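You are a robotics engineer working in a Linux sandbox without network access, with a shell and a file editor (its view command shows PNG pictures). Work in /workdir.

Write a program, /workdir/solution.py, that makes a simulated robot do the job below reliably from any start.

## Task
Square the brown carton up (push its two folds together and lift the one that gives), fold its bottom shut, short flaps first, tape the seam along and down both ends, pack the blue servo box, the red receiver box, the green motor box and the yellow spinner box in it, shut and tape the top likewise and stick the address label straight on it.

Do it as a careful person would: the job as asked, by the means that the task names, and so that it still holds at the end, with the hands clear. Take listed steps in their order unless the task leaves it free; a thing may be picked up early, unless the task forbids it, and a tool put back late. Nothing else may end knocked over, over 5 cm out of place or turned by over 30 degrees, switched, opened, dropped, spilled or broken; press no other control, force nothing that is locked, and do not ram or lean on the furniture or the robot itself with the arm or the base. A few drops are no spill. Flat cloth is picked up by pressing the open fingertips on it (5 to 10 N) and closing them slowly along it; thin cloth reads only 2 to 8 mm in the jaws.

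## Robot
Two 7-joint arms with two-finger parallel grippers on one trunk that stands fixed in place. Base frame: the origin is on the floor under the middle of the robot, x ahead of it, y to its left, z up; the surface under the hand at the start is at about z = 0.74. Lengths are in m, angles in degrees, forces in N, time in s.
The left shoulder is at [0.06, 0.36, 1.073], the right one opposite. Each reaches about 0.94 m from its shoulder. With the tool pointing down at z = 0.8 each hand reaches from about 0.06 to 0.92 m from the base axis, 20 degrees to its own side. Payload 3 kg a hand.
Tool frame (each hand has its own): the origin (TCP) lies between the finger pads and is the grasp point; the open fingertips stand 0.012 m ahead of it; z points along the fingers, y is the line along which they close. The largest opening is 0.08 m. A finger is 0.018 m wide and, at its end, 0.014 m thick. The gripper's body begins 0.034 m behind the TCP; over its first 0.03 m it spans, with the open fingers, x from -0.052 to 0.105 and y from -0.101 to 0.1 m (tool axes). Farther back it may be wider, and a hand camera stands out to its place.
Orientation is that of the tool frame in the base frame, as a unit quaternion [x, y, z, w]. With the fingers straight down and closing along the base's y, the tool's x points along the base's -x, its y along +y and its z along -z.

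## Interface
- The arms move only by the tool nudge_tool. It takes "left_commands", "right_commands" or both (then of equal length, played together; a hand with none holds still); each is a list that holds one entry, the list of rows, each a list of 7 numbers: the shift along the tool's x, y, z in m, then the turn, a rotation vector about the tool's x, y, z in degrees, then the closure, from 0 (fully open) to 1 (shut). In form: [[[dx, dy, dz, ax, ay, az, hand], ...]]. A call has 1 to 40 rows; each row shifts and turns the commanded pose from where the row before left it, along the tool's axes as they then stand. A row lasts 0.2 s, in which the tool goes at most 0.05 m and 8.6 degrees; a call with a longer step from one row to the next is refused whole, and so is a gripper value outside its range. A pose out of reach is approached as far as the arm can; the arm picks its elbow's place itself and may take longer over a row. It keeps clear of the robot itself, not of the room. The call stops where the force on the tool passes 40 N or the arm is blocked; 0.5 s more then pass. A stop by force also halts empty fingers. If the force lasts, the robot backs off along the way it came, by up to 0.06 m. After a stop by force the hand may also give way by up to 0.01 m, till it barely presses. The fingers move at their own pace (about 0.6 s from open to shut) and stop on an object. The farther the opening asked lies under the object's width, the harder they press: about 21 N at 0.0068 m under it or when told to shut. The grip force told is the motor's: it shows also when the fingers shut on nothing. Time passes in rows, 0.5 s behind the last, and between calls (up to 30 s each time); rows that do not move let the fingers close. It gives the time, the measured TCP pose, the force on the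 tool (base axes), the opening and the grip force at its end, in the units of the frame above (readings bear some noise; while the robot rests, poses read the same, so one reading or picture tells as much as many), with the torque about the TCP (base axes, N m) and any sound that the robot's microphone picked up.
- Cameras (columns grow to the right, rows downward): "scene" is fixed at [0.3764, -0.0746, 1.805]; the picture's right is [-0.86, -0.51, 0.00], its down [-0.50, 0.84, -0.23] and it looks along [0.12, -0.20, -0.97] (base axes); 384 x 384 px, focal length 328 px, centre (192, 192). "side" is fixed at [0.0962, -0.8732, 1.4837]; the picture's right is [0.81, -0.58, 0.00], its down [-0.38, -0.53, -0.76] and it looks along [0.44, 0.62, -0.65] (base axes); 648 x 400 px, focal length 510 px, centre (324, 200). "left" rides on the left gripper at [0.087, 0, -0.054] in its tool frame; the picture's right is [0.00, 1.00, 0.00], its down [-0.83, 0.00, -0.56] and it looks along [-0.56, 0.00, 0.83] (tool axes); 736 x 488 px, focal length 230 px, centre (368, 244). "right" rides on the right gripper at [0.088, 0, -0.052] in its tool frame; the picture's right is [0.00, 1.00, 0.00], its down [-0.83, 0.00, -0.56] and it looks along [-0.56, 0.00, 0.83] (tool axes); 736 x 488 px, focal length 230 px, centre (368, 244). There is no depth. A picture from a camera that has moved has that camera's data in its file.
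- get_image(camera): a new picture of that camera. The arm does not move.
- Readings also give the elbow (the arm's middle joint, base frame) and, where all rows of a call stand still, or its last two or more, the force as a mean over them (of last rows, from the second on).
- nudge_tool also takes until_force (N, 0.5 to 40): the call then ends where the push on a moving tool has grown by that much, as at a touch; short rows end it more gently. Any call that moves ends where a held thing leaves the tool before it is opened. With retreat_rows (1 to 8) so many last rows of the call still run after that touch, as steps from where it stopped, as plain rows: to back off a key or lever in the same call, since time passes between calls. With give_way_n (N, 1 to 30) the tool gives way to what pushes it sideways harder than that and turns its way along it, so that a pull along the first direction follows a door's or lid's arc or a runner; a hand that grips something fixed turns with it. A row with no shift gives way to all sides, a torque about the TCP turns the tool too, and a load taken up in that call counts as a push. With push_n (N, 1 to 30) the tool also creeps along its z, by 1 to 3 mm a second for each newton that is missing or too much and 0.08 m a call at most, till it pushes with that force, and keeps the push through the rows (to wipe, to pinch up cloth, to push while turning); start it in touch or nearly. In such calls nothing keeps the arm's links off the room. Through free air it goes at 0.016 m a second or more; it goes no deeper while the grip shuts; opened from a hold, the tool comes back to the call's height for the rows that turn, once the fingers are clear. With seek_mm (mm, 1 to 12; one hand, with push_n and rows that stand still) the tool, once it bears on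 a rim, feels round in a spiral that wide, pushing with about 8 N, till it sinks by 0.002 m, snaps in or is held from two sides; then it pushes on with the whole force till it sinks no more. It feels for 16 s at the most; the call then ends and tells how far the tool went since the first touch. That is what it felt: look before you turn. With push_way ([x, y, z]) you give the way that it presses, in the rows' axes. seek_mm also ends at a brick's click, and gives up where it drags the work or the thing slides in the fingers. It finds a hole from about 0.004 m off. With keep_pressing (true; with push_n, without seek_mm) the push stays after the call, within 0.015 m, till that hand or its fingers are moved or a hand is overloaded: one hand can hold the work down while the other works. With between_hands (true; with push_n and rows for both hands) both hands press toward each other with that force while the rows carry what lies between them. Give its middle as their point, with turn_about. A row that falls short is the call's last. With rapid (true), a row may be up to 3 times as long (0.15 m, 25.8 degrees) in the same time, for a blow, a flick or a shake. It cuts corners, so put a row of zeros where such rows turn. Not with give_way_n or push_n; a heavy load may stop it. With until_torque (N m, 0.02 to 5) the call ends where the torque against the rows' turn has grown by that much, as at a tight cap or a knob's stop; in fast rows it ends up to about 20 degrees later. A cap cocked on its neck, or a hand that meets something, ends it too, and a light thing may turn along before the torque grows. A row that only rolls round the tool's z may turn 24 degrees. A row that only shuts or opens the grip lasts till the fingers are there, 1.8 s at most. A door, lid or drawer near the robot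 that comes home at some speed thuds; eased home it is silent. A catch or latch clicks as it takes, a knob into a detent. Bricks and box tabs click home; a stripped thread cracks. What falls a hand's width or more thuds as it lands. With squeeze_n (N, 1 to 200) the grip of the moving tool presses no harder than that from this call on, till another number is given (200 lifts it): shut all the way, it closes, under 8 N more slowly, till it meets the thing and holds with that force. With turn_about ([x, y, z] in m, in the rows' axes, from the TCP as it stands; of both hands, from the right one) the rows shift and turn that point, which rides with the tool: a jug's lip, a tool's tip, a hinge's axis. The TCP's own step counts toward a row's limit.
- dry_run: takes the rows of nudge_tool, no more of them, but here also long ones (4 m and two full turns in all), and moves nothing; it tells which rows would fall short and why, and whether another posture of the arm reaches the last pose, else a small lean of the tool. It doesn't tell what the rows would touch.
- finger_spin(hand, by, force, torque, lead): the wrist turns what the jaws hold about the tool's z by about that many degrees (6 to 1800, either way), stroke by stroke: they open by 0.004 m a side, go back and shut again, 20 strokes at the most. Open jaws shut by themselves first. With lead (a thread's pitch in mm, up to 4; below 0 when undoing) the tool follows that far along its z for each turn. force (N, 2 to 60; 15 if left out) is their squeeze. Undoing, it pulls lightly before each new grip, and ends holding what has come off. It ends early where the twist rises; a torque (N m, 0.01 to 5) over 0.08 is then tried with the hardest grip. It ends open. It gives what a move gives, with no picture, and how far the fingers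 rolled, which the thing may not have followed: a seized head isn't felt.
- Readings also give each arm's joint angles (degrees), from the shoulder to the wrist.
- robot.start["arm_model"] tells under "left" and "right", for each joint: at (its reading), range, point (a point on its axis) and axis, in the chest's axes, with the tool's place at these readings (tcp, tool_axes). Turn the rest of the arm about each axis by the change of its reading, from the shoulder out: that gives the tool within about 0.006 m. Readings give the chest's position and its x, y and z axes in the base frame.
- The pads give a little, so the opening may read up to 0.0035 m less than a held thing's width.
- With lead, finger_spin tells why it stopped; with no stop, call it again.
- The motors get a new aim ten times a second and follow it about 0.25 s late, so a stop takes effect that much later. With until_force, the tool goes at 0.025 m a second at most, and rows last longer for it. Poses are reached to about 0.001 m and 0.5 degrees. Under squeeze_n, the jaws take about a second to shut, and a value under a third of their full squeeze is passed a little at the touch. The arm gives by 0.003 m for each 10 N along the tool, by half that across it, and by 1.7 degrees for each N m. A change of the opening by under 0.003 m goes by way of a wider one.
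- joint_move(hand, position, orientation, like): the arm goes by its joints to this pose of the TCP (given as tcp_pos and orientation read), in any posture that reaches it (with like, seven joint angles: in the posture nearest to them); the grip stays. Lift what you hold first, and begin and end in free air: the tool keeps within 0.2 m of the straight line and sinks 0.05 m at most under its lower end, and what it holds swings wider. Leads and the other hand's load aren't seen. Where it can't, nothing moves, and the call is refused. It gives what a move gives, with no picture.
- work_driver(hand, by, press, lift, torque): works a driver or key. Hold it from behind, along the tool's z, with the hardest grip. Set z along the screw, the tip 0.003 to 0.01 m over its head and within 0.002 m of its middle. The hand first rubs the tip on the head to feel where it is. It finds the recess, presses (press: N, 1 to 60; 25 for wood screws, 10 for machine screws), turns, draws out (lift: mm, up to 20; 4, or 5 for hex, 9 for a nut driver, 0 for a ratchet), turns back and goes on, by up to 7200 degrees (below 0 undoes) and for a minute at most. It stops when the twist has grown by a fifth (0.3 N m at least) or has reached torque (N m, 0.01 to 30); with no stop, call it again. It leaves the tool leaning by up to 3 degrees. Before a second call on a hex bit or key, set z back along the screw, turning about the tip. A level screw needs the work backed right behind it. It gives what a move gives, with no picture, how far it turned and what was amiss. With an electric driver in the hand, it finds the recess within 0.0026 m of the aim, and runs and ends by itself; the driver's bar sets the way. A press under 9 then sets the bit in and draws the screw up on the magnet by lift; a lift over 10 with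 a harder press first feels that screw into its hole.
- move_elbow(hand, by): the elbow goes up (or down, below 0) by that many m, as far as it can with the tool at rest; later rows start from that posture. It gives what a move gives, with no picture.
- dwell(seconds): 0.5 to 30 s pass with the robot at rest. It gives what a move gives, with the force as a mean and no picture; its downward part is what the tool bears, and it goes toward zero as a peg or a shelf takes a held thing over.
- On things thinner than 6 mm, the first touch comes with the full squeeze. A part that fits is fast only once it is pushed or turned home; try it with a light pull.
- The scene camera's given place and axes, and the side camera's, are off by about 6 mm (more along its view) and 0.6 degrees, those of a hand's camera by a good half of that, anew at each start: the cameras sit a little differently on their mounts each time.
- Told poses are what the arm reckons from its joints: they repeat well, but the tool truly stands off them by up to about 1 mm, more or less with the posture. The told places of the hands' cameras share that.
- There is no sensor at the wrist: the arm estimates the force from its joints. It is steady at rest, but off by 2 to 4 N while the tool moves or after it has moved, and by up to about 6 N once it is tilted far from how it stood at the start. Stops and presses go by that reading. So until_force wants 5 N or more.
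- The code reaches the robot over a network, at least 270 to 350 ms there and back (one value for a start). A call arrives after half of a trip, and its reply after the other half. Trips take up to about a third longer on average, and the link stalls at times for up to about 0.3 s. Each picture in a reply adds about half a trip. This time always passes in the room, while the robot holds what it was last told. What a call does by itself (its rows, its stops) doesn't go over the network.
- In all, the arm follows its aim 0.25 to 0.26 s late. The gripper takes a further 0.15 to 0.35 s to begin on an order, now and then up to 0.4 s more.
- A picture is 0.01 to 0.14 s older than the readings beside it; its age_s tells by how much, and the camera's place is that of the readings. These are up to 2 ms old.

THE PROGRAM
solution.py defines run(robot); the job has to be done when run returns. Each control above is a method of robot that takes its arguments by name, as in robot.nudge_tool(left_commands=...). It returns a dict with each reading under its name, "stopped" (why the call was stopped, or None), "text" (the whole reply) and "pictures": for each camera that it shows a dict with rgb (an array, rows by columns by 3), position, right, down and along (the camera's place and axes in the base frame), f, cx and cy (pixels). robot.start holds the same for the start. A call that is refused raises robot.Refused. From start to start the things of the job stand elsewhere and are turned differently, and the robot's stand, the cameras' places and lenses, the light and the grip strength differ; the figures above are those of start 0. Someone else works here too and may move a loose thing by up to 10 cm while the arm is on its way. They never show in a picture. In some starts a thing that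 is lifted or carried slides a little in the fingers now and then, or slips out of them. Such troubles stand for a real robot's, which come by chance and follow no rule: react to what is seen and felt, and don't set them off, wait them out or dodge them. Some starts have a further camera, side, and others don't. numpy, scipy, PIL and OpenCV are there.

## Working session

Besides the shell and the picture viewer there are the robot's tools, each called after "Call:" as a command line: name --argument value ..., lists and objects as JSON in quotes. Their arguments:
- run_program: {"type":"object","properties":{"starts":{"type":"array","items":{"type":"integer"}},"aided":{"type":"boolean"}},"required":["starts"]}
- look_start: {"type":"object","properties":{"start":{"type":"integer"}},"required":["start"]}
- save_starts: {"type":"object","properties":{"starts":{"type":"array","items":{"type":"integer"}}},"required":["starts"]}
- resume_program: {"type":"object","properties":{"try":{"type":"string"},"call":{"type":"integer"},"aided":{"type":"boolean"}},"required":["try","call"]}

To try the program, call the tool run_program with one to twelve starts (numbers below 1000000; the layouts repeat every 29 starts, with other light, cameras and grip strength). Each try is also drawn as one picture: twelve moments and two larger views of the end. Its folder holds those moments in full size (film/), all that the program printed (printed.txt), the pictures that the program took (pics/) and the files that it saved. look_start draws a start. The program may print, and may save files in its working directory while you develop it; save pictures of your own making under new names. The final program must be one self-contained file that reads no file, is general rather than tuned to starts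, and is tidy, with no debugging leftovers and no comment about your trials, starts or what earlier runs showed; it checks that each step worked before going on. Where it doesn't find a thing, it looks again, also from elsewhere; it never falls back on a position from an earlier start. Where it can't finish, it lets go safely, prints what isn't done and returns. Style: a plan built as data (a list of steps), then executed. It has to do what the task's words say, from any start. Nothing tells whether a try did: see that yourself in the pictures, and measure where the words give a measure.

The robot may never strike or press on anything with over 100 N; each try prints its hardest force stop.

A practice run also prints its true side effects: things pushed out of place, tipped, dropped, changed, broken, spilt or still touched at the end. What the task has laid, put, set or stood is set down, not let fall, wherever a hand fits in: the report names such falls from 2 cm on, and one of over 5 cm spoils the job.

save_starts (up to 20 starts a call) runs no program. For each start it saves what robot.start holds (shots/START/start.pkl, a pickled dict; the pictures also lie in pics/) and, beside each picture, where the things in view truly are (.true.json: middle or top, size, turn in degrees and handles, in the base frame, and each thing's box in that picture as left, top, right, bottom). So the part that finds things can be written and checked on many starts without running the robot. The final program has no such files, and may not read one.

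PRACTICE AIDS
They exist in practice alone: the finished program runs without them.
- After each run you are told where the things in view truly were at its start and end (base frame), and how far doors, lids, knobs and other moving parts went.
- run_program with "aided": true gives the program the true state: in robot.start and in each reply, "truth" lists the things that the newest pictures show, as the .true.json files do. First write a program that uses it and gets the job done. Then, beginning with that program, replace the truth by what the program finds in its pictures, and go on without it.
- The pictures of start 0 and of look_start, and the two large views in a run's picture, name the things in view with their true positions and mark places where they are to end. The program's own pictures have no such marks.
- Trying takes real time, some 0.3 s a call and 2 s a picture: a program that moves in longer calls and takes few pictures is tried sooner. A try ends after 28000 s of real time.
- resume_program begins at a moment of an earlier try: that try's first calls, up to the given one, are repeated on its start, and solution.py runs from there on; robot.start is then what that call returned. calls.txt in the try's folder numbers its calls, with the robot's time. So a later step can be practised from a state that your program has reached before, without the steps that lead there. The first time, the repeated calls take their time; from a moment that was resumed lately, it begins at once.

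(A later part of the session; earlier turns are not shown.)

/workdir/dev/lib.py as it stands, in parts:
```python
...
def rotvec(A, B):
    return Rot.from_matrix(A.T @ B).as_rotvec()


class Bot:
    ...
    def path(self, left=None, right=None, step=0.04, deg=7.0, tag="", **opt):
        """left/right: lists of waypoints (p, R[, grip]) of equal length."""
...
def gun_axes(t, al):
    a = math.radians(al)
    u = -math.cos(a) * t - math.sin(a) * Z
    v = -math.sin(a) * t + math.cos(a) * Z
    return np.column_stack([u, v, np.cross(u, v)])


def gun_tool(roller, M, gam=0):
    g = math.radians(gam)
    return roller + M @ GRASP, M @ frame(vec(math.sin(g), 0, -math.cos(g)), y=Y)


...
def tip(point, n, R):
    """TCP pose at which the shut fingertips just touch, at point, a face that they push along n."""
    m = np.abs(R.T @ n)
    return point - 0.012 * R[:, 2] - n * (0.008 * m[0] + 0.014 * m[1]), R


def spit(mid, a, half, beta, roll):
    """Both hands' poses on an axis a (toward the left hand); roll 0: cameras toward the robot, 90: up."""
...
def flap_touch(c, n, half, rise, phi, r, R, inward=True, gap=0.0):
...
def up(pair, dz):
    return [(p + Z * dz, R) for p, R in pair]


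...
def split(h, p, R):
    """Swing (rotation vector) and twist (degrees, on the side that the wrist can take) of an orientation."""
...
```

View /tmp/a.png

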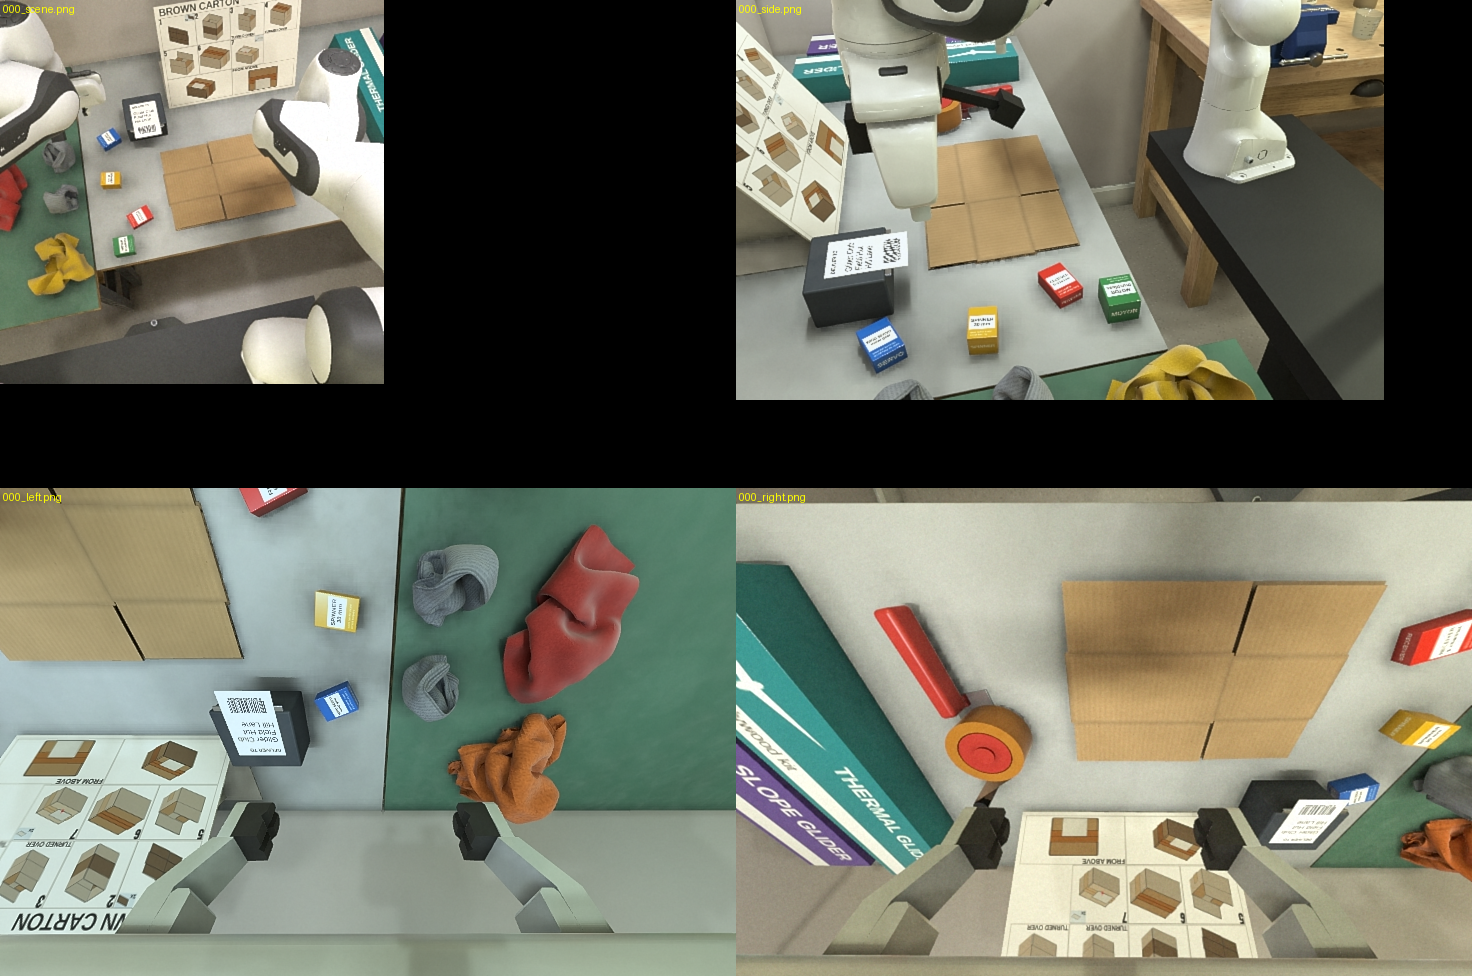

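View /tmp/m1.png

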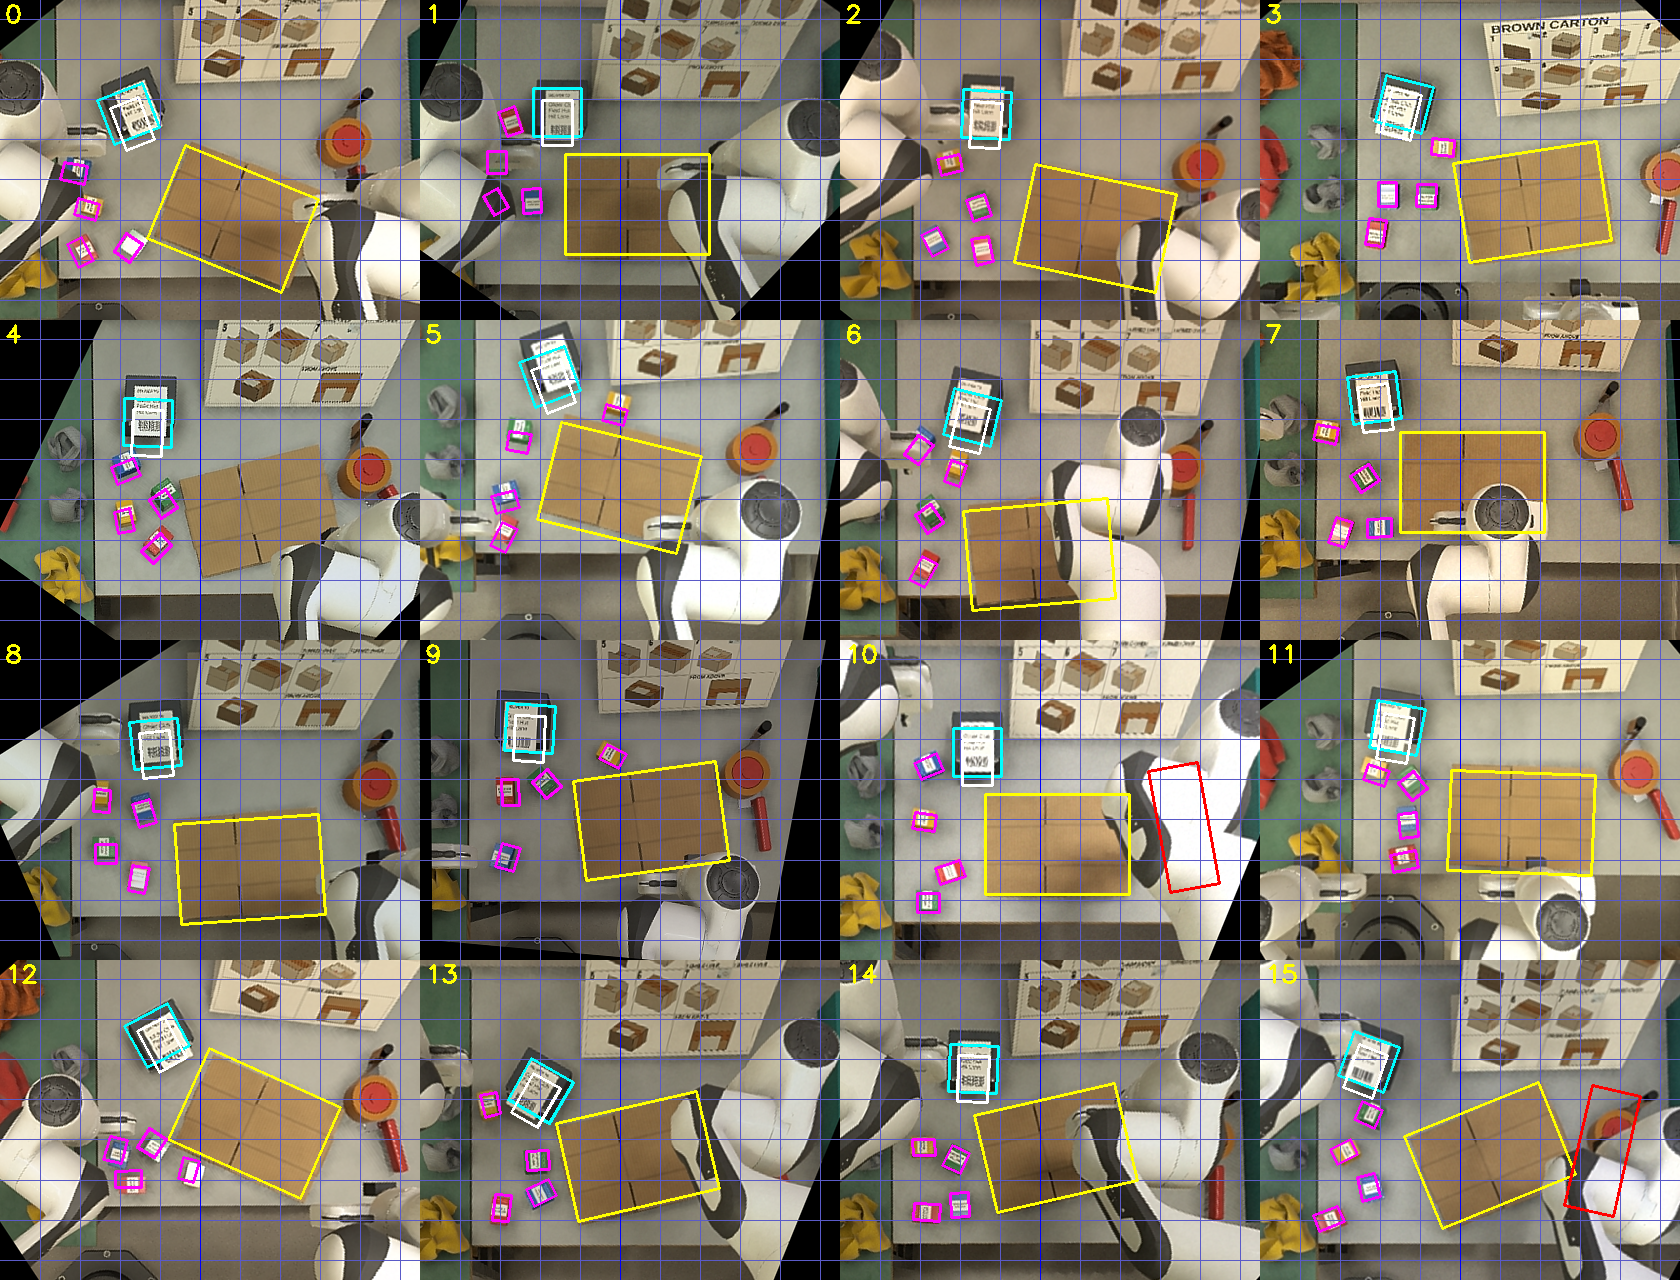

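View /tmp/m2.png

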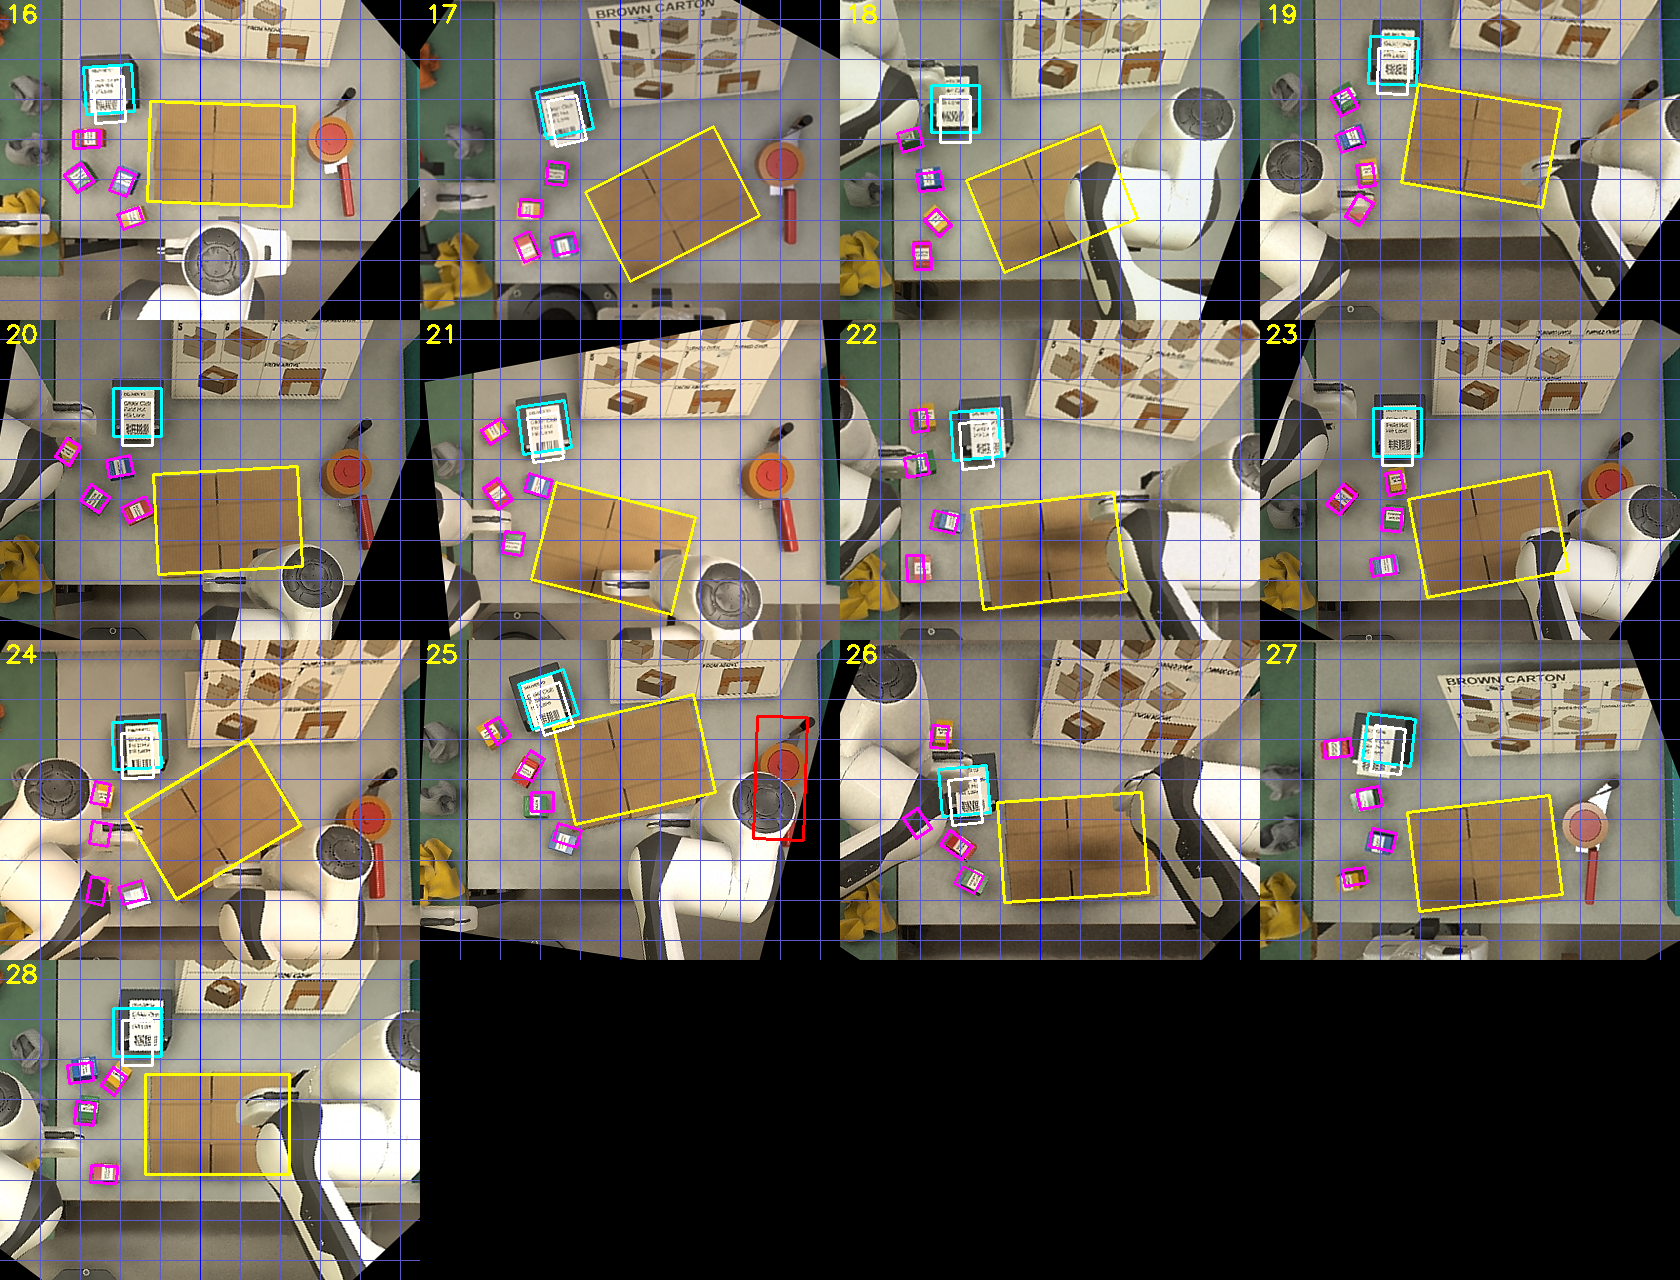

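```bash
cd /workdir; cat dev/e8.py; ls runs/046_start10/pics | head -8; head -c 600 runs/046_start10/calls.txt; python3 -c "
import cv2; print(cv2.__version__, hasattr(cv2,'SIFT_create'))
import numpy, scipy; print(numpy.__version__, scipy.__version__)"; grep -h "q[LR]" runs/02[5-7]*/printed.txt | head -12; cat runs/027*/printed.txt | cut -c1-170 | head -50
```

```text
def run(robot):
    b = Bot(robot); tell(b)
    c=vec(0.5525,-0.314,0.866); a=Y
    def press(phi,r,tilt=18,up=0.0):
        out=[]
        for s in (1,-1):
            n=-s*a
            hinge=c+s*a*0.1065+Z*0.047
            R=turn(np.cross(Z,n),-tilt)@frame(-Z,x=-X)
            f=math.radians(phi); d=Z*math.cos(f)+n*math.sin(f); o=Z*math.sin(f)-n*math.cos(f)
            w=R[:,1]*np.sign(R[:,1]@n)
            P=hinge+d*r+o*0.002+Z*up
            # lowest fingertip edge toward the flap
            edges=[0.012*R[:,2]+w*k for k in (0.04,0.054)]
            e=min(edges,key=lambda e:e@o)
            out.append((P-(0.012*R[:,2]+w*0.047)-o*((e-(0.012*R[:,2]+w*0.047))@o),R))
        return out
    both(b,[[(b.cmd[h][0]+Z*0.05+Y*s*0.04,b.cmd[h][1]) for h,s in zip(HANDS,(1,-1))],press(-25,0.06)],g=0); joints(b)
    b.look('side')
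    both(b,[press(p,0.06-0.02*max(p,0)/90) for p in range(-20,91,10)]); joints(b)
    b.look('side')
    both(b,[press(p,0.04) for p in range(95,126,5)])
    both(b,[press(p,0.04) for p in range(130,141,5)]); joints(b)
    b.look('side')
    both(b,[press(p,0.04) for p in range(135,59,-5)]+[press(60,0.04,up=0.1)])
    b.look('side'); tell(b,'',b.truth)
175_right.json
175_right.png
181_right.json
181_right.png
183_right.json
183_right.png
185_side.json
185_side.png
1 3.4 s nudge_tool
2 5.8 s nudge_tool
3 7.6 s nudge_tool
4 9.7 s nudge_tool
5 10.7 s nudge_tool
6 11.8 s nudge_tool
7 12.8 s nudge_tool
8 16.9 s nudge_tool
9 17.9 s nudge_tool
10 19.6 s nudge_tool
11 21.1 s nudge_tool
12 22.7 s nudge_tool
13 23.8 s nudge_tool
14 25.4 s nudge_tool
15 26.5 s nudge_tool
16 28.1 s nudge_tool
17 30.4 s nudge_tool
18 32.0 s nudge_tool
19 36.7 s nudge_tool
20 37.0 s get_image
21 39.1 s nudge_tool
22 41.1 s nudge_tool
23 42.5 s nudge_tool
24 42.9 s get_image
25 44.3 s nudge_tool
26 47.1 s nudge_tool
27 49.8 s nudge_tool
28 51.1 s nudge_tool
29 51.4 s get_image
30 56.54.12.0 True
2.3.5 1.16.1
    qL [0.6, 63.2, 57.6, 94.2, -26.0, 11.8, -40.3] qR [-32.7, -12.7, -7.1, 166.4, 51.1, 105.9, -49.1]
    qL [0.6, 63.2, 57.5, 94.1, -26.0, 11.7, -40.3] qR [-30.6, 1.1, -6.1, 163.5, 52.3, 99.8, -57.2]
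[1] t265 |L 506,-296,933 e0,-0,3 F-1,1,12 w44.1
[2] t272 |R 807,-296,1021 e-0,0,1 F1,1,-2 w21.9
[3] t275 |R 781,-298,1022 e2,-0,2 F8,1,-1 w22.2
[4] t277 |R 782,-298,1051 e2,-0,2 F6,1,-3 w22.2 SND heard: rip
[5] t279 |R 782,-297,1078 e2,0,2 F5,1,-3 w22.2 SND heard: rip
[6] t284 |R 740,-299,1109 e1,0,3 F7,1,3 w21.9 SND heard: rip
[7] t289 |R 623,-302,1120 e-0,1,3 F3,-0,6 w21.9 SND heard: rip, rip, rip
   T : C[0.568, -0.233, 0.866] y-179 t90 Bb=90 Bw=93 Fb=90 Ft=0 Lb=94 Rb=93 Rt=-0 Rw=87 
[8] t293 |L 565,-242,933 e-0,-0,5 F-5,-2,16 w0.0
[9] t300 |R 395,-310,1108 e0,1,2 F3,0,7 w21.9 SND heard: rip, rip, rip, rip, rip
[10] t309 |R 281,-315,1009 e1,0,-0 F2,0,-1 w22.0 SND heard: rip
    qL [0.6, 63.2, 57.6, 94.2, -26.0, 11.8, -40.3] qR [-32.7, -12.7, -7.1, 166.4, 51.1, 105.9, -49.1]
[11] t310 |R 287,-314,1008 e-1,1,-0 F-5,0,-2 w22.0
[12] t312 |R 287,-313,983 e-1,2,-0 F-4,-0,-1 w22.0 SND heard: rip
[13] t314 |R 287,-314,954 e-1,1,-0 F-4,2,-0 w22.0 SND heard: rip
    qL [0.6, 63.2, 57.5, 94.1, -26.0, 11.7, -40.3] qR [-30.6, 1.1, -6.1, 163.5, 52.3, 99.8, -57.2]
   T : C[0.57, -0.232, 0.866] y-177 t90 Bb=90 Bw=93 Fb=90 Ft=2 Lb=94 Lw=87 Rb=93 Rw=87 
[14] t320 |R 362,-312,1029 e1,1,0 F1,2,-2 w22.0
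[15] t322 |R 318,-313,1029 e1,0,0 F2,2,-1 w22.0
[16] t325 |R 329,-313,1150 e1,0,1 F1,1,-3 w22.0 SND heard: snap
[17] t328 |L 559,-93,1025 e-1,-1,-3 F-4,-3,-2 w0.0
   T : C[0.569, -0.227, 0.866] y-177 t90 Bb=90 Bw=92 Fb=90 Ft=2 Lb=94 Lw=88 Rb=93 Rw=88 
[18] t335 |R 543,-685,786 e3,0,1 F0,1,-4 w21.9
[19] t342 |R 542,-684,915 e2,1,0 F-1,2,-1 w55.9
[20] t348 |L 425,-294,953 e-1,-2,-3 F-3,0,-2 w0.0 |R 692,-323,957 e1,0,2 F1,1,-0 w55.9
   T : C[0.569, -0.227, 0.866] y-177 t90 Bb=90 Bw=92 Fb=90 Lb=94 Lt=-0 Lw=88 Rb=93 Rt=-0 Rw=88 
```

```bash
mkdir -p /workdir/src && cd /workdir/src && cat > p1_base.py <<'EOF'
"""Square a flat carton up, tape its bottom, pack it, tape its top and label it.

The hands' cameras find each thing by fitting its outline. Every motion is laid out in the
frame of the thing that it works on; the places of work are chosen for reach and clearance.
PLAN, at the end, lists the steps. Each step looks, acts and checks, and is tried again if
its check fails.
"""
import itertools
import math

import cv2
import numpy as np
from scipy.optimize import least_squares
from scipy.spatial.transform import Rotation

X, Y, Z = np.eye(3)
HANDS = ("left", "right")
SHOULDER = {"left": np.array([0.06, 0.36, 1.073]), "right": np.array([0.06, -0.36, 1.073])}
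TABLE = 0.74

# The carton: half length and width to the walls' middles, and heights over its middle.
LENGTH, WIDTH, HEIGHT, CARD, FLAP = 0.1067, 0.0767, 0.0505, 0.002, 0.075
SHORT_HINGE = 0.047
ON_FLAPS, ON_BOTTOM = TABLE + HEIGHT + FLAP + 0.0005, TABLE + HEIGHT + 0.0015
FLOOR = TABLE + 0.007
TUBE = HEIGHT + FLAP
FOLD = 0.18

BOXES = {
    "blue": (0.045, 0.060, 0.028),
    "red": (0.042, 0.065, 0.024),
    "green": (0.048, 0.055, 0.040),
    "yellow": (0.040, 0.055, 0.036),
}

# The label and its feeder, about the label's middle, x pointing into the feeder.
LABEL, LABEL_Z = (0.114, 0.076), TABLE + 0.075
FEEDER = ((-0.034, -0.059, TABLE), (0.086, 0.059, LABEL_Z))

# The tape gun as it lies on its side, about its roller, x pointing away from the handle.
GUN_Z, ROLLER = TABLE + 0.029, 0.012
GUN_GRASP = np.array([-0.187, 0.033, -0.004])
GUN_ROLL, ROLL = np.array([-0.1065, 0.0585]), 0.055
GUN_HANDLE = ((-0.2955, 0.0225, GUN_Z - 0.011), (-0.1655, 0.0445, GUN_Z + 0.011))


class Trouble(Exception):
    """A motion or a check failed."""


def require(condition, complaint):
    if not condition:
        raise Trouble(complaint)


# ---------------------------------------------------------------- geometry
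# A pose is (position, rotation matrix). A site is (x, y, yaw in degrees) on the table.

def vec(*values):
    return np.array(values, float)


def unit(v):
    return np.asarray(v, float) / np.linalg.norm(v)


def sin(degrees):
    return math.sin(math.radians(degrees))


def cos(degrees):
    return math.cos(math.radians(degrees))


def wrap(degrees, period=360):
    return (degrees + period / 2) % period - period / 2


def spin(rotation_vector):
    return cv2.Rodrigues(np.array(rotation_vector, float))[0]


def turn(axis, degrees):
    return spin(unit(axis) * math.radians(degrees))


def between(first, second):
    """The rotation vector from one orientation to another, in the first one's axes."""
    return Rotation.from_matrix(first.T @ second).as_rotvec()


def frame(z, x):
    z = unit(z)
    x = unit(x - z * np.dot(x, z))
    return np.column_stack([x, np.cross(z, x), z])


DOWN = frame(-Z, -X)


def lean(toward, degrees, camera_side):
    """Fingers down, but pointing so many degrees toward a level direction."""
    return turn(np.cross(toward, Z), degrees) @ frame(-Z, camera_side)


def at(site, points):
    """Points of a site's frame in the base frame."""
    return np.asarray(points) @ turn(Z, site[2]).T + vec(site[0], site[1], 0)


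def placed(site, poses):
    return [(at(site, p), turn(Z, site[2]) @ R) for p, R in poses]


def beside(site, x, y, yaw=0.0):
    return vec(*at(site, (x, y, 0))[:2], site[2] + yaw)


def moved(pose, shift):
    return pose[0] + shift, pose[1]


def ramp(start, end, pace):
    """Even steps from start to end, both included."""
    return np.linspace(start, end, max(1, math.ceil(abs(end - start) / pace)) + 1)


def swing_twist(hand, pose):
    """An orientation as a tilt and a turn about the vertical, on the side that the wrist can take."""
    p, R = pose
    axis = np.cross(-Z, R[:, 2])
    swing = axis * math.atan2(np.linalg.norm(axis), -R[2, 2]) / max(np.linalg.norm(axis), 1e-9)
    level = spin(-swing) @ R @ DOWN.T
    middle = wrist_middle(hand, pose)
    return swing, middle + wrap(math.degrees(math.atan2(level[1, 0], level[0, 0])) - middle)


def wrist_middle(hand, pose):
    x, y, _ = pose[0] - 0.21 * pose[1][:, 2] - SHOULDER[hand]
    return math.degrees(math.atan2(y, x)) + 45


def blend(hand, first, last, count=10):
    (swing0, twist0), (swing1, twist1) = swing_twist(hand, first), swing_twist(hand, last)
    return [(first[0] + (last[0] - first[0]) * k,
             spin(swing0 + (swing1 - swing0) * k) @ turn(Z, twist0 + (twist1 - twist0) * k) @ DOWN)
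            for k in np.linspace(0, 1, count + 1)]


def strain(hand, p, R):
    """By how much poses lie beyond the arm's easy reach, or too near its shoulder."""
    along = R[..., 2]
    wrist = p - 0.2104 * along - SHOULDER[hand]
    distance = np.linalg.norm(wrist, axis=-1)
    ahead = np.sum(wrist * along, axis=-1)
    stretch = np.hypot(ahead, np.sqrt(np.maximum(distance ** 2 - ahead ** 2, 0)) - 0.088)
    return np.maximum(stretch - 0.69, 0.28 - distance)


# ---------------------------------------------------------------- clearance

def lattice(low, high, pitch=0.022):
    return np.array(list(itertools.product(*(ramp(a, b, pitch) for a, b in zip(low, high)))))


def ring(radius, z, count=12):
    return np.array([(radius * cos(a), radius * sin(a), z) for a in np.arange(count) * 360 / count])


HAND_BODY = np.vstack([
    lattice((-0.017, -0.104, -0.1), (0.017, 0.104, -0.035), 0.035),
    lattice((-0.032, -0.06, -0.1), (0.032, 0.06, -0.035), 0.04),
    lattice((-0.055, -0.016, -0.083), (-0.032, 0.016, -0.047), 0.04),
    [(x, y, z) for x, z in ((0.098, -0.048), (0.113, -0.071), (0.09, -0.086), (0.07, -0.06)) for y in (-0.014, 0.014)],
    ring(0.045, -0.11), ring(0.07, -0.15), ring(0.055, -0.2), ring(0.055, -0.26),
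])


def hand_points(pose, opening=0.0):
    fingers = [(x, side * (opening / 2 + out), z) for x in (-0.009, 0.009) for side in (-1, 1)
               for out, z in ((0, 0.012), (0.015, 0.012), (0.02, -0.012), (0.026, -0.034))]
    return np.vstack([HAND_BODY, fingers]) @ pose[1].T + pose[0]


class Solid:
    """A block that things keep clear of: its corners in the frame of a site, which may be tilted."""

    def __init__(self, site, low, high, tilt=0.0):
        self.origin, self.axes = vec(site[0], site[1], TABLE), turn(Z, site[2]) @ turn(Y, tilt)
        self.middle, self.half = (vec(*high) + low) / 2 - Z * TABLE, (vec(*high) - low) / 2

    def distance(self, points):
        over = np.abs((points - self.origin) @ self.axes - self.middle) - self.half
        return np.linalg.norm(np.maximum(over, 0), axis=-1) + np.minimum(over.max(axis=-1), 0)


def clearance(points, solids):
    """The least distance of a cloud of points, or of each in a stack of clouds, from the solids."""
    return np.min([solid.distance(points).min(axis=-1) for solid in solids], axis=0)


# ---------------------------------------------------------------- the arms

class Arms:
    """Moves the hands through poses given in the base frame."""

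    def __init__(self, robot):
        self.robot, self.reading = robot, robot.start
        self.opening = {hand: robot.start[hand + "_width"] for hand in HANDS}
        self.aim = {hand: self.pose(hand) for hand in HANDS}

    def pose(self, hand):
        return vec(*self.reading[hand + "_tcp_pos"]), Rotation.from_quat(self.reading[hand + "_orientation"]).as_matrix()

    def force(self, hand):
        return vec(*self.reading[hand + "_contact_force"])

    def width(self, hand):
        return self.reading[hand + "_width"]

    def wait(self, seconds):
        self.reading = self.robot.dwell(seconds=seconds)

    def move(self, left=None, right=None, pace=0.04, degrees=8.0, **options):
        """Go through the poses, both hands in step. Tells whether a touch ended the move."""
        ways = {hand: [self.aim[hand], *way] for hand, way in zip(HANDS, (left, right)) if way}
        rows = {hand: [] for hand in ways}
        for legs in zip(*(zip(way, way[1:]) for way in ways.values())):
            turns = [between(a[1], b[1]) for a, b in legs]
            count = math.ceil(max(1, *(np.linalg.norm(b[0] - a[0]) / pace - 1e-6 for a, b in legs),
                                  *(math.degrees(np.linalg.norm(t)) / degrees - 1e-6 for t in turns)))
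            for hand, (a, b), t in zip(ways, legs, turns):
                rows[hand] += [(a[0] + (b[0] - a[0]) * k, a[1] @ spin(t * k)) for k in np.arange(1, count + 1) / count]
        total = len(next(iter(rows.values())))
        size = math.ceil(total / math.ceil(total / 40))
        return any(self.play({hand: rows[hand][i:i + size] for hand in rows}, options) for i in range(0, total, size))

    def play(self, rows, options):
        commands = {}
        for hand, poses in rows.items():
            closure = float(np.clip(1 - self.opening[hand] / 0.08, 0, 1))
            commands[hand + "_commands"] = [[
                [*map(float, a[1].T @ (b[0] - a[0])), *map(float, np.degrees(between(a[1], b[1]))), closure]
                for a, b in zip([self.aim[hand], *poses], poses)]]
        self.reading = self.robot.nudge_tool(**commands, **options)
        stop = self.reading["stopped"] or next((s for s in self.reading["text"].split("\n") if "out of reach" in s), None)
        if stop is None:
            self.aim.update({hand: poses[-1] for hand, poses in rows.items()})
            return False
        self.aim.update({hand: self.pose(hand) for hand in (HANDS if self.reading["stopped"] else rows)})
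        require("until_force" in options and self.reading["stopped"], stop)
        return True

    def pair(self, site, pairs, **options):
        """Move both hands through (left, right) poses of a site's frame."""
        return self.move(*(placed(site, way) for way in zip(*pairs)), **options)

    def shift(self, hand, *shifts, **options):
        return self.move(**{hand: [moved(self.aim[hand], s) for s in shifts]}, **options)

    def grip(self, hand, opening):
        self.opening[hand] = opening
        self.move(**{hand: [self.aim[hand]]})
        return self.width(hand)

    def travel(self, ceiling, left=None, right=None, **options):
        """Rise till the whole hand is over the ceiling, cross over, and sink to the pose."""
        ways = {}
        for hand, goal in zip(HANDS, (left, right)):
            if goal is not None:
                way = blend(hand, self.aim[hand], goal)
                ways[hand] = [moved(pose, Z * max(0.0, ceiling - hand_points(pose)[:, 2].min())) for pose in way] + [goal]
        self.move(**ways, **{"pace": 0.048, "degrees": 8.4, **options})

    def swing(self, hand, pose, like):
        """Go by the joints, into the posture nearest to the given one."""
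        self.reading = self.robot.joint_move(hand=hand, position=list(map(float, pose[0])), like=like,
                                             orientation=list(map(float, Rotation.from_matrix(pose[1]).as_quat())))
        self.aim[hand] = self.pose(hand)
        require(not self.reading["stopped"], self.reading["stopped"])

EOF
cat > p3_poses.py <<'EOF'

# ---------------------------------------------------------------- the hands' poses at their work

def fingertip(point, push, R):
    """The pose at which the shut fingertips just touch, at the point, a face that they push."""
    across = np.abs(R.T @ push)
    return point - 0.012 * R[:, 2] - push * (0.008 * across[0] + 0.014 * across[1]), R


def backstop(inward, tilt, up=0.0):
    """Flat carton: the left fingertips on the table, against the left fold."""
    R = lean(-Y, tilt, Y)
    return vec(0, FOLD - inward, TABLE + 0.0005 + 0.016 * sin(tilt) + up) + R @ vec(0.008, 0, -0.012), R


def lifter(angle, inward, up=0.0):
    """Flat carton: the right fingertips against the right fold, which rises about its wall's hinge."""
    R = lean(-Y, 12, -Y)
    fold = vec(0, -FOLD - 0.002 + inward + 0.15 * (1 - cos(angle)), TABLE + 0.001 + 0.15 * sin(angle) + up)
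    return fold + R @ vec(0.008, 0, -0.012), R


def bender(angle, out, tilt=30, over=0.008):
    """Opened tube, about its base's middle: the right fingers lying on its upper right corner."""
    R = lean(-Y, tilt, -Y)
    corner = vec(0, -0.107, TABLE + 0.008) + (0.15 + out) * vec(0, -cos(angle), sin(angle))
    return corner + R @ vec(0.008, 0, over - 0.012), R


def clamp(z, half, dip, roll, x=0.0):
    """Both hands' fingertips toward each other along y. Roll 0: the cameras toward the robot; 90: up."""
    return [fingertip(vec(x, 0, z) - push * half, push, turn(np.cross(Z, push), dip) @ frame(push, turn(Y, roll) @ -X))
            for push in (-Y, Y)]


def on_flap(middle, inward, angle, radius, R, folding=True, gap=0.0):
    """Upright carton: shut fingers against an upper flap, which stands at 0 and is shut at 90 degrees."""
    half, rise = (LENGTH, SHORT_HINGE) if inward[0] else (WIDTH, HEIGHT)
    along = Z * cos(angle) + inward * sin(angle)
    face = (Z * sin(angle) - inward * cos(angle)) * (1 if folding else -1)
    hinge = Z * (middle + rise) - inward * half + face * (CARD + gap)
    p, _ = fingertip(hinge + along * radius, -face, R)
    edge = R.T @ (hinge + along * FLAP - p)
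    if edge[2] < 0.012:
        flank = unit(R.T @ -face * (1, 1, 0) + 1e-9)
        p = p - R @ flank * max(0.0, 0.008 * abs(flank[0]) + 0.014 * abs(flank[1]) - edge @ flank)
    return p, R


def on_short_flaps(angle, up=0.0):
    """Bottom up, the length across the robot: one finger of each open hand on a short flap."""
    poses = []
    for inward in (-X, X):
        R = lean(inward, 18, Y)
        along, face = Z * cos(angle) + inward * sin(angle), Z * sin(angle) - inward * cos(angle)
        point = Z * (ON_FLAPS + SHORT_HINGE + up) - inward * LENGTH + along * np.interp(angle, (0, 90), (0.06, 0.04))
        sideways = R[:, 1] * np.sign(R[:, 1] @ inward)
        poses.append((point + face * (CARD + 0.007 * abs(sideways @ face)) - 0.012 * R[:, 2] - 0.047 * sideways, R))
    return poses


def on_long_flaps(middle, angle, gap=0.0):
    radius, tilt = np.interp(angle, (0, 60), (0.06, 0.045)), np.interp(angle, (-60, -40), (50, 30))
    return [on_flap(middle, inward, angle, radius, lean(inward, tilt, -inward), gap=gap) for inward in (-Y, Y)]


def in_long_flaps(angle, gap=0.0):
    radius, tilt = np.interp(angle, (-125, -60), (0.045, 0.06)), np.interp(angle, (-125, -60), (10, 25))
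    return [on_flap(ON_BOTTOM, inward, angle, radius, lean(inward, tilt, -inward), False, gap) for inward in (-Y, Y)]


def on_short_flap(inward, angle, folding=True, gap=0.0):
    """Top up: the right fingers against one short flap."""
    radius = np.interp(angle, (0, 90), (0.058, 0.04))
    return on_flap(ON_BOTTOM, inward, angle, radius, lean(Y, 8, -Y), folding, gap)


def on_rim(up):
    """Top up: the left fingers on the left wall, holding the carton down."""
    return fingertip(vec(0, WIDTH, ON_BOTTOM + HEIGHT + CARD + up), -Z, lean(-Y, 35, Y))


def over_seam(top, up):
    """The open left fingers, one on each long flap, near the robot's end."""
    return fingertip(vec(-0.058, 0, top + up), -Z, turn(Z, -40) @ turn(Y, -30) @ DOWN)


def beside_seam(top, up, out=0.0):
    return fingertip(vec(0, 0.058 + out, top + up), -Z, lean(-Y, 50, Y))


def with_gun(roller, axes):
    return roller + axes @ GUN_GRASP, axes @ DOWN


def taping(x, z, pitch):
    """The right hand with the gun's roller at (x, z) over the seam; the handle rises at the pitch."""
    forward, upward = vec(cos(pitch), 0, -sin(pitch)), vec(sin(pitch), 0, cos(pitch))
    return with_gun(vec(x, 0, z), np.column_stack([forward, upward, -Y]))


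def in_carton(side, offset, z):
    """The right hand with a box at one side of the carton, its camera raised over that side's rim."""
    return vec(0, side * offset, z), frame(-Z, side * Y) @ turn(Y, 22)


def at_label(camera_side, ahead=0.0, up=0.0):
    """The right hand with the label's free end between its fingers, one over and one under it."""
    R = frame(X - Z, camera_side * Y)
    return vec(0.014 - LABEL[0] / 2 + ahead, 0, LABEL_Z + up) - 0.012 * R[:, 2], R


LABEL_END = vec(-0.045, -0.03, ON_BOTTOM + HEIGHT + CARD)


def laying(angle, camera_side):
    """The right hand with the label's far end on the carton, the label rising at the angle."""
    return LABEL_END + 0.1136 * vec(cos(angle), 0, sin(angle)), frame(vec(-cos(35), 0, -sin(35)), -camera_side * Y)


def on_label(along, up):
    return fingertip(LABEL_END + vec(along, 0.02, up), -Z, turn(Z, -60) @ turn(Y, -48) @ DOWN)

EOF
cat p1_base.py p3_poses.py > /tmp/t1.py; cd /workdir/dev; cat > /tmp/cmp.py <<'EOF'
import sys; sys.path[:0]=['/tmp','/workdir/dev']
import numpy as np, math, t1 as n, lib as o
from lib import X,Y,Z,vec,turn,frame,TABLE,DOWN
def d(a,b,tag): print(tag, np.round((a[0]-b[0])*1000,1), round(np.degrees(np.linalg.norm(o.rotvec(a[1],b[1]))),2))
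R=turn(X,-28)@frame(-Z,x=Y); d(n.backstop(0.002,28),(vec(0,0.18,TABLE)-Y*0.002+R@vec(0.008,0,-0.012)+Z*(0.016*math.sin(math.radians(28))+0.0005),R),'back')
RR=turn(X,-12)@frame(-Z,x=-Y); d(n.lifter(0,0),(vec(0,-0.182,TABLE+.001)+RR@vec(0.008,0,-0.012),RR),'lift')
for r in (0,90,-90):
  for a,b in zip(n.clamp(0.85,0.1,35,r),o.spit(vec(0,0,0.85),Y,0.1,35,r)): d(a,b,'clamp')
c=vec(0,0,0.792)
d(n.on_short_flap(X,60),o.flap_touch(c,X,0.1065,0.047,60,0.046,turn(X,8)@frame(-Z,x=-Y)),'short')
d(n.on_rim(0),o.tip(c+Y*0.076+Z*0.0525,-Z,o.lean(-Y,35,Y)),'rim')
d(n.taping(0.1,0.9,112),o.gun_tool(vec(0.1,0,0.9),o.gun_axes(-X,112)),'gun')
d(n.beside_seam(0.9,0),o.tip(vec(0,0.058,0.9),-Z,turn(-X,50)@frame(-Z,x=Y)),'side')
def press(phi,r,tilt=18):
    out=[];a=Y;c=vec(0,0,0.866)
    for s in (1,-1):
        nn=-s*a; hinge=c+s*a*0.1065+Z*0.047
        R=turn(np.cross(Z,nn),-tilt)@frame(-Z,x=-X)
        f=math.radians(phi); dd=Z*math.cos(f)+nn*math.sin(f); oo=Z*math.sin(f)-nn*math.cos(f)
        w=R[:,1]*np.sign(R[:,1]@nn); P=hinge+dd*r+oo*0.002
        e=min([0.012*R[:,2]+w*k for k in (0.04,0.054)],key=lambda e:e@oo)
        out.append((P-(0.012*R[:,2]+w*0.047)-oo*((e-(0.012*R[:,2]+w*0.047))@oo),R))
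    return out
for ph in (90,150):
  for a,b in zip(n.placed((0,0,90),n.on_short_flaps(ph)),press(ph,0.04)): d(a,b,'shorts')
print(len(n.HAND_BODY))
EOF
python3 /tmp/cmp.py
```

```text
back [0. 0. 0.] 0.0
lift [0. 0. 0.] 0.0
clamp [0. 0. 0.] 0.0
clamp [0. 0. 0.] 0.0
clamp [0. 0. 0.] 0.0
clamp [0. 0. 0.] 0.0
clamp [0. 0. 0.] 0.0
clamp [0. 0. 0.] 0.0
short [-0.2  0.  -0. ] 0.0
rim [ 0.   0.7 -0. ] 0.0
gun [0. 0. 0.] 0.0
side [0. 0. 0.] 0.0
shorts [ 0.   0.2 -0. ] 0.0
shorts [-0.  -0.2 -0. ] 0.0
shorts [ 0.   0.2 -0. ] 0.0
shorts [-0.  -0.2 -0. ] 0.0
142
```

```bash
cd /workdir/src && cat > /tmp/survey.py <<'EOF'

CAMERA_AT = vec(0.087, 0, -0.053)
CAMERA_AXES = frame(vec(-0.561, 0, 0.828), Y)

def view(eye, target, azimuth):
    R = frame(vec(*target) - eye, vec(cos(azimuth), sin(azimuth), 0)) @ CAMERA_AXES.T
    return vec(*eye) - R @ CAMERA_AT, R

SURVEY = [
    (view((0.45, 0.02, 1.15), (0.65, -0.06, TABLE), 80), view((0.44, -0.50, 1.15), (0.66, -0.5, TABLE), 90)),
    (view((0.42, 0.08, 1.02), (0.78, -0.2, TABLE), 52), view((0.44, -0.62, 1.02), (0.82, -0.42, TABLE), 118)),
    (view((0.52, -0.01, 1.08), (0.58, -0.05, TABLE), 55), view((0.60, -0.60, 1.08), (0.65, -0.57, TABLE), 125)),
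    (view((0.58, 0.10, 1.12), (0.58, -0.2, TABLE), 0), view((0.58, -0.66, 1.12), (0.58, -0.38, TABLE), 180)),
]

def run(robot):
    import pickle
    arms = Arms(robot)
    out=[]
    for pair in SURVEY:
        arms.travel(TABLE + 0.16, *pair)
        for h in HANDS:
            r = robot.get_image(camera=h)
            out.append(dict(hand=h, shot=r['pictures'][h], pose=(vec(*r[h+'_tcp_pos']), Rotation.from_quat(r[h+'_orientation']).as_matrix()), q=r[h+'_joint angles']))
    pickle.dump(out, open('survey.pkl','wb'))
    print(arms.reading['clock'], [o['q'] for o in out[-2:]])
EOF
cat p1_base.py /tmp/survey.py > ../solution.py; cd ..; python3 -c "
from solution import *
for pair in SURVEY:
  print([(np.round(p,3), round(float(strain(h,p,R)),3), round(swing_twist(h,(p,R))[1]), np.round(R[:,2],2)) for h,(p,R) in zip(HANDS,pair)])
"
```

```text
[(array([ 0.527, -0.003,  1.087]), -0.123, -13, array([-0.13, -0.06, -0.99])), (array([ 0.521, -0.5  ,  1.088]), -0.214, 0, array([-0.1 ,  0.  , -0.99]))]
[(array([0.5  , 0.018, 1.008]), -0.207, -38, array([ 0.33, -0.25, -0.91])), (array([ 0.529, -0.573,  1.005]), -0.206, 28, array([ 0.34,  0.18, -0.92]))]
[(array([ 0.57 , -0.044,  0.998]), -0.024, -35, array([-0.31,  0.22, -0.93])), (array([ 0.648, -0.568,  0.996]), -0.083, 35, array([-0.33, -0.25, -0.91]))]
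[(array([0.58 , 0.009, 1.073]), -0.12, -90, array([ 0.  , -0.07, -1.  ])), (array([ 0.58 , -0.571,  1.07 ]), -0.17, 90, array([-0.  ,  0.04, -1.  ]))]
```

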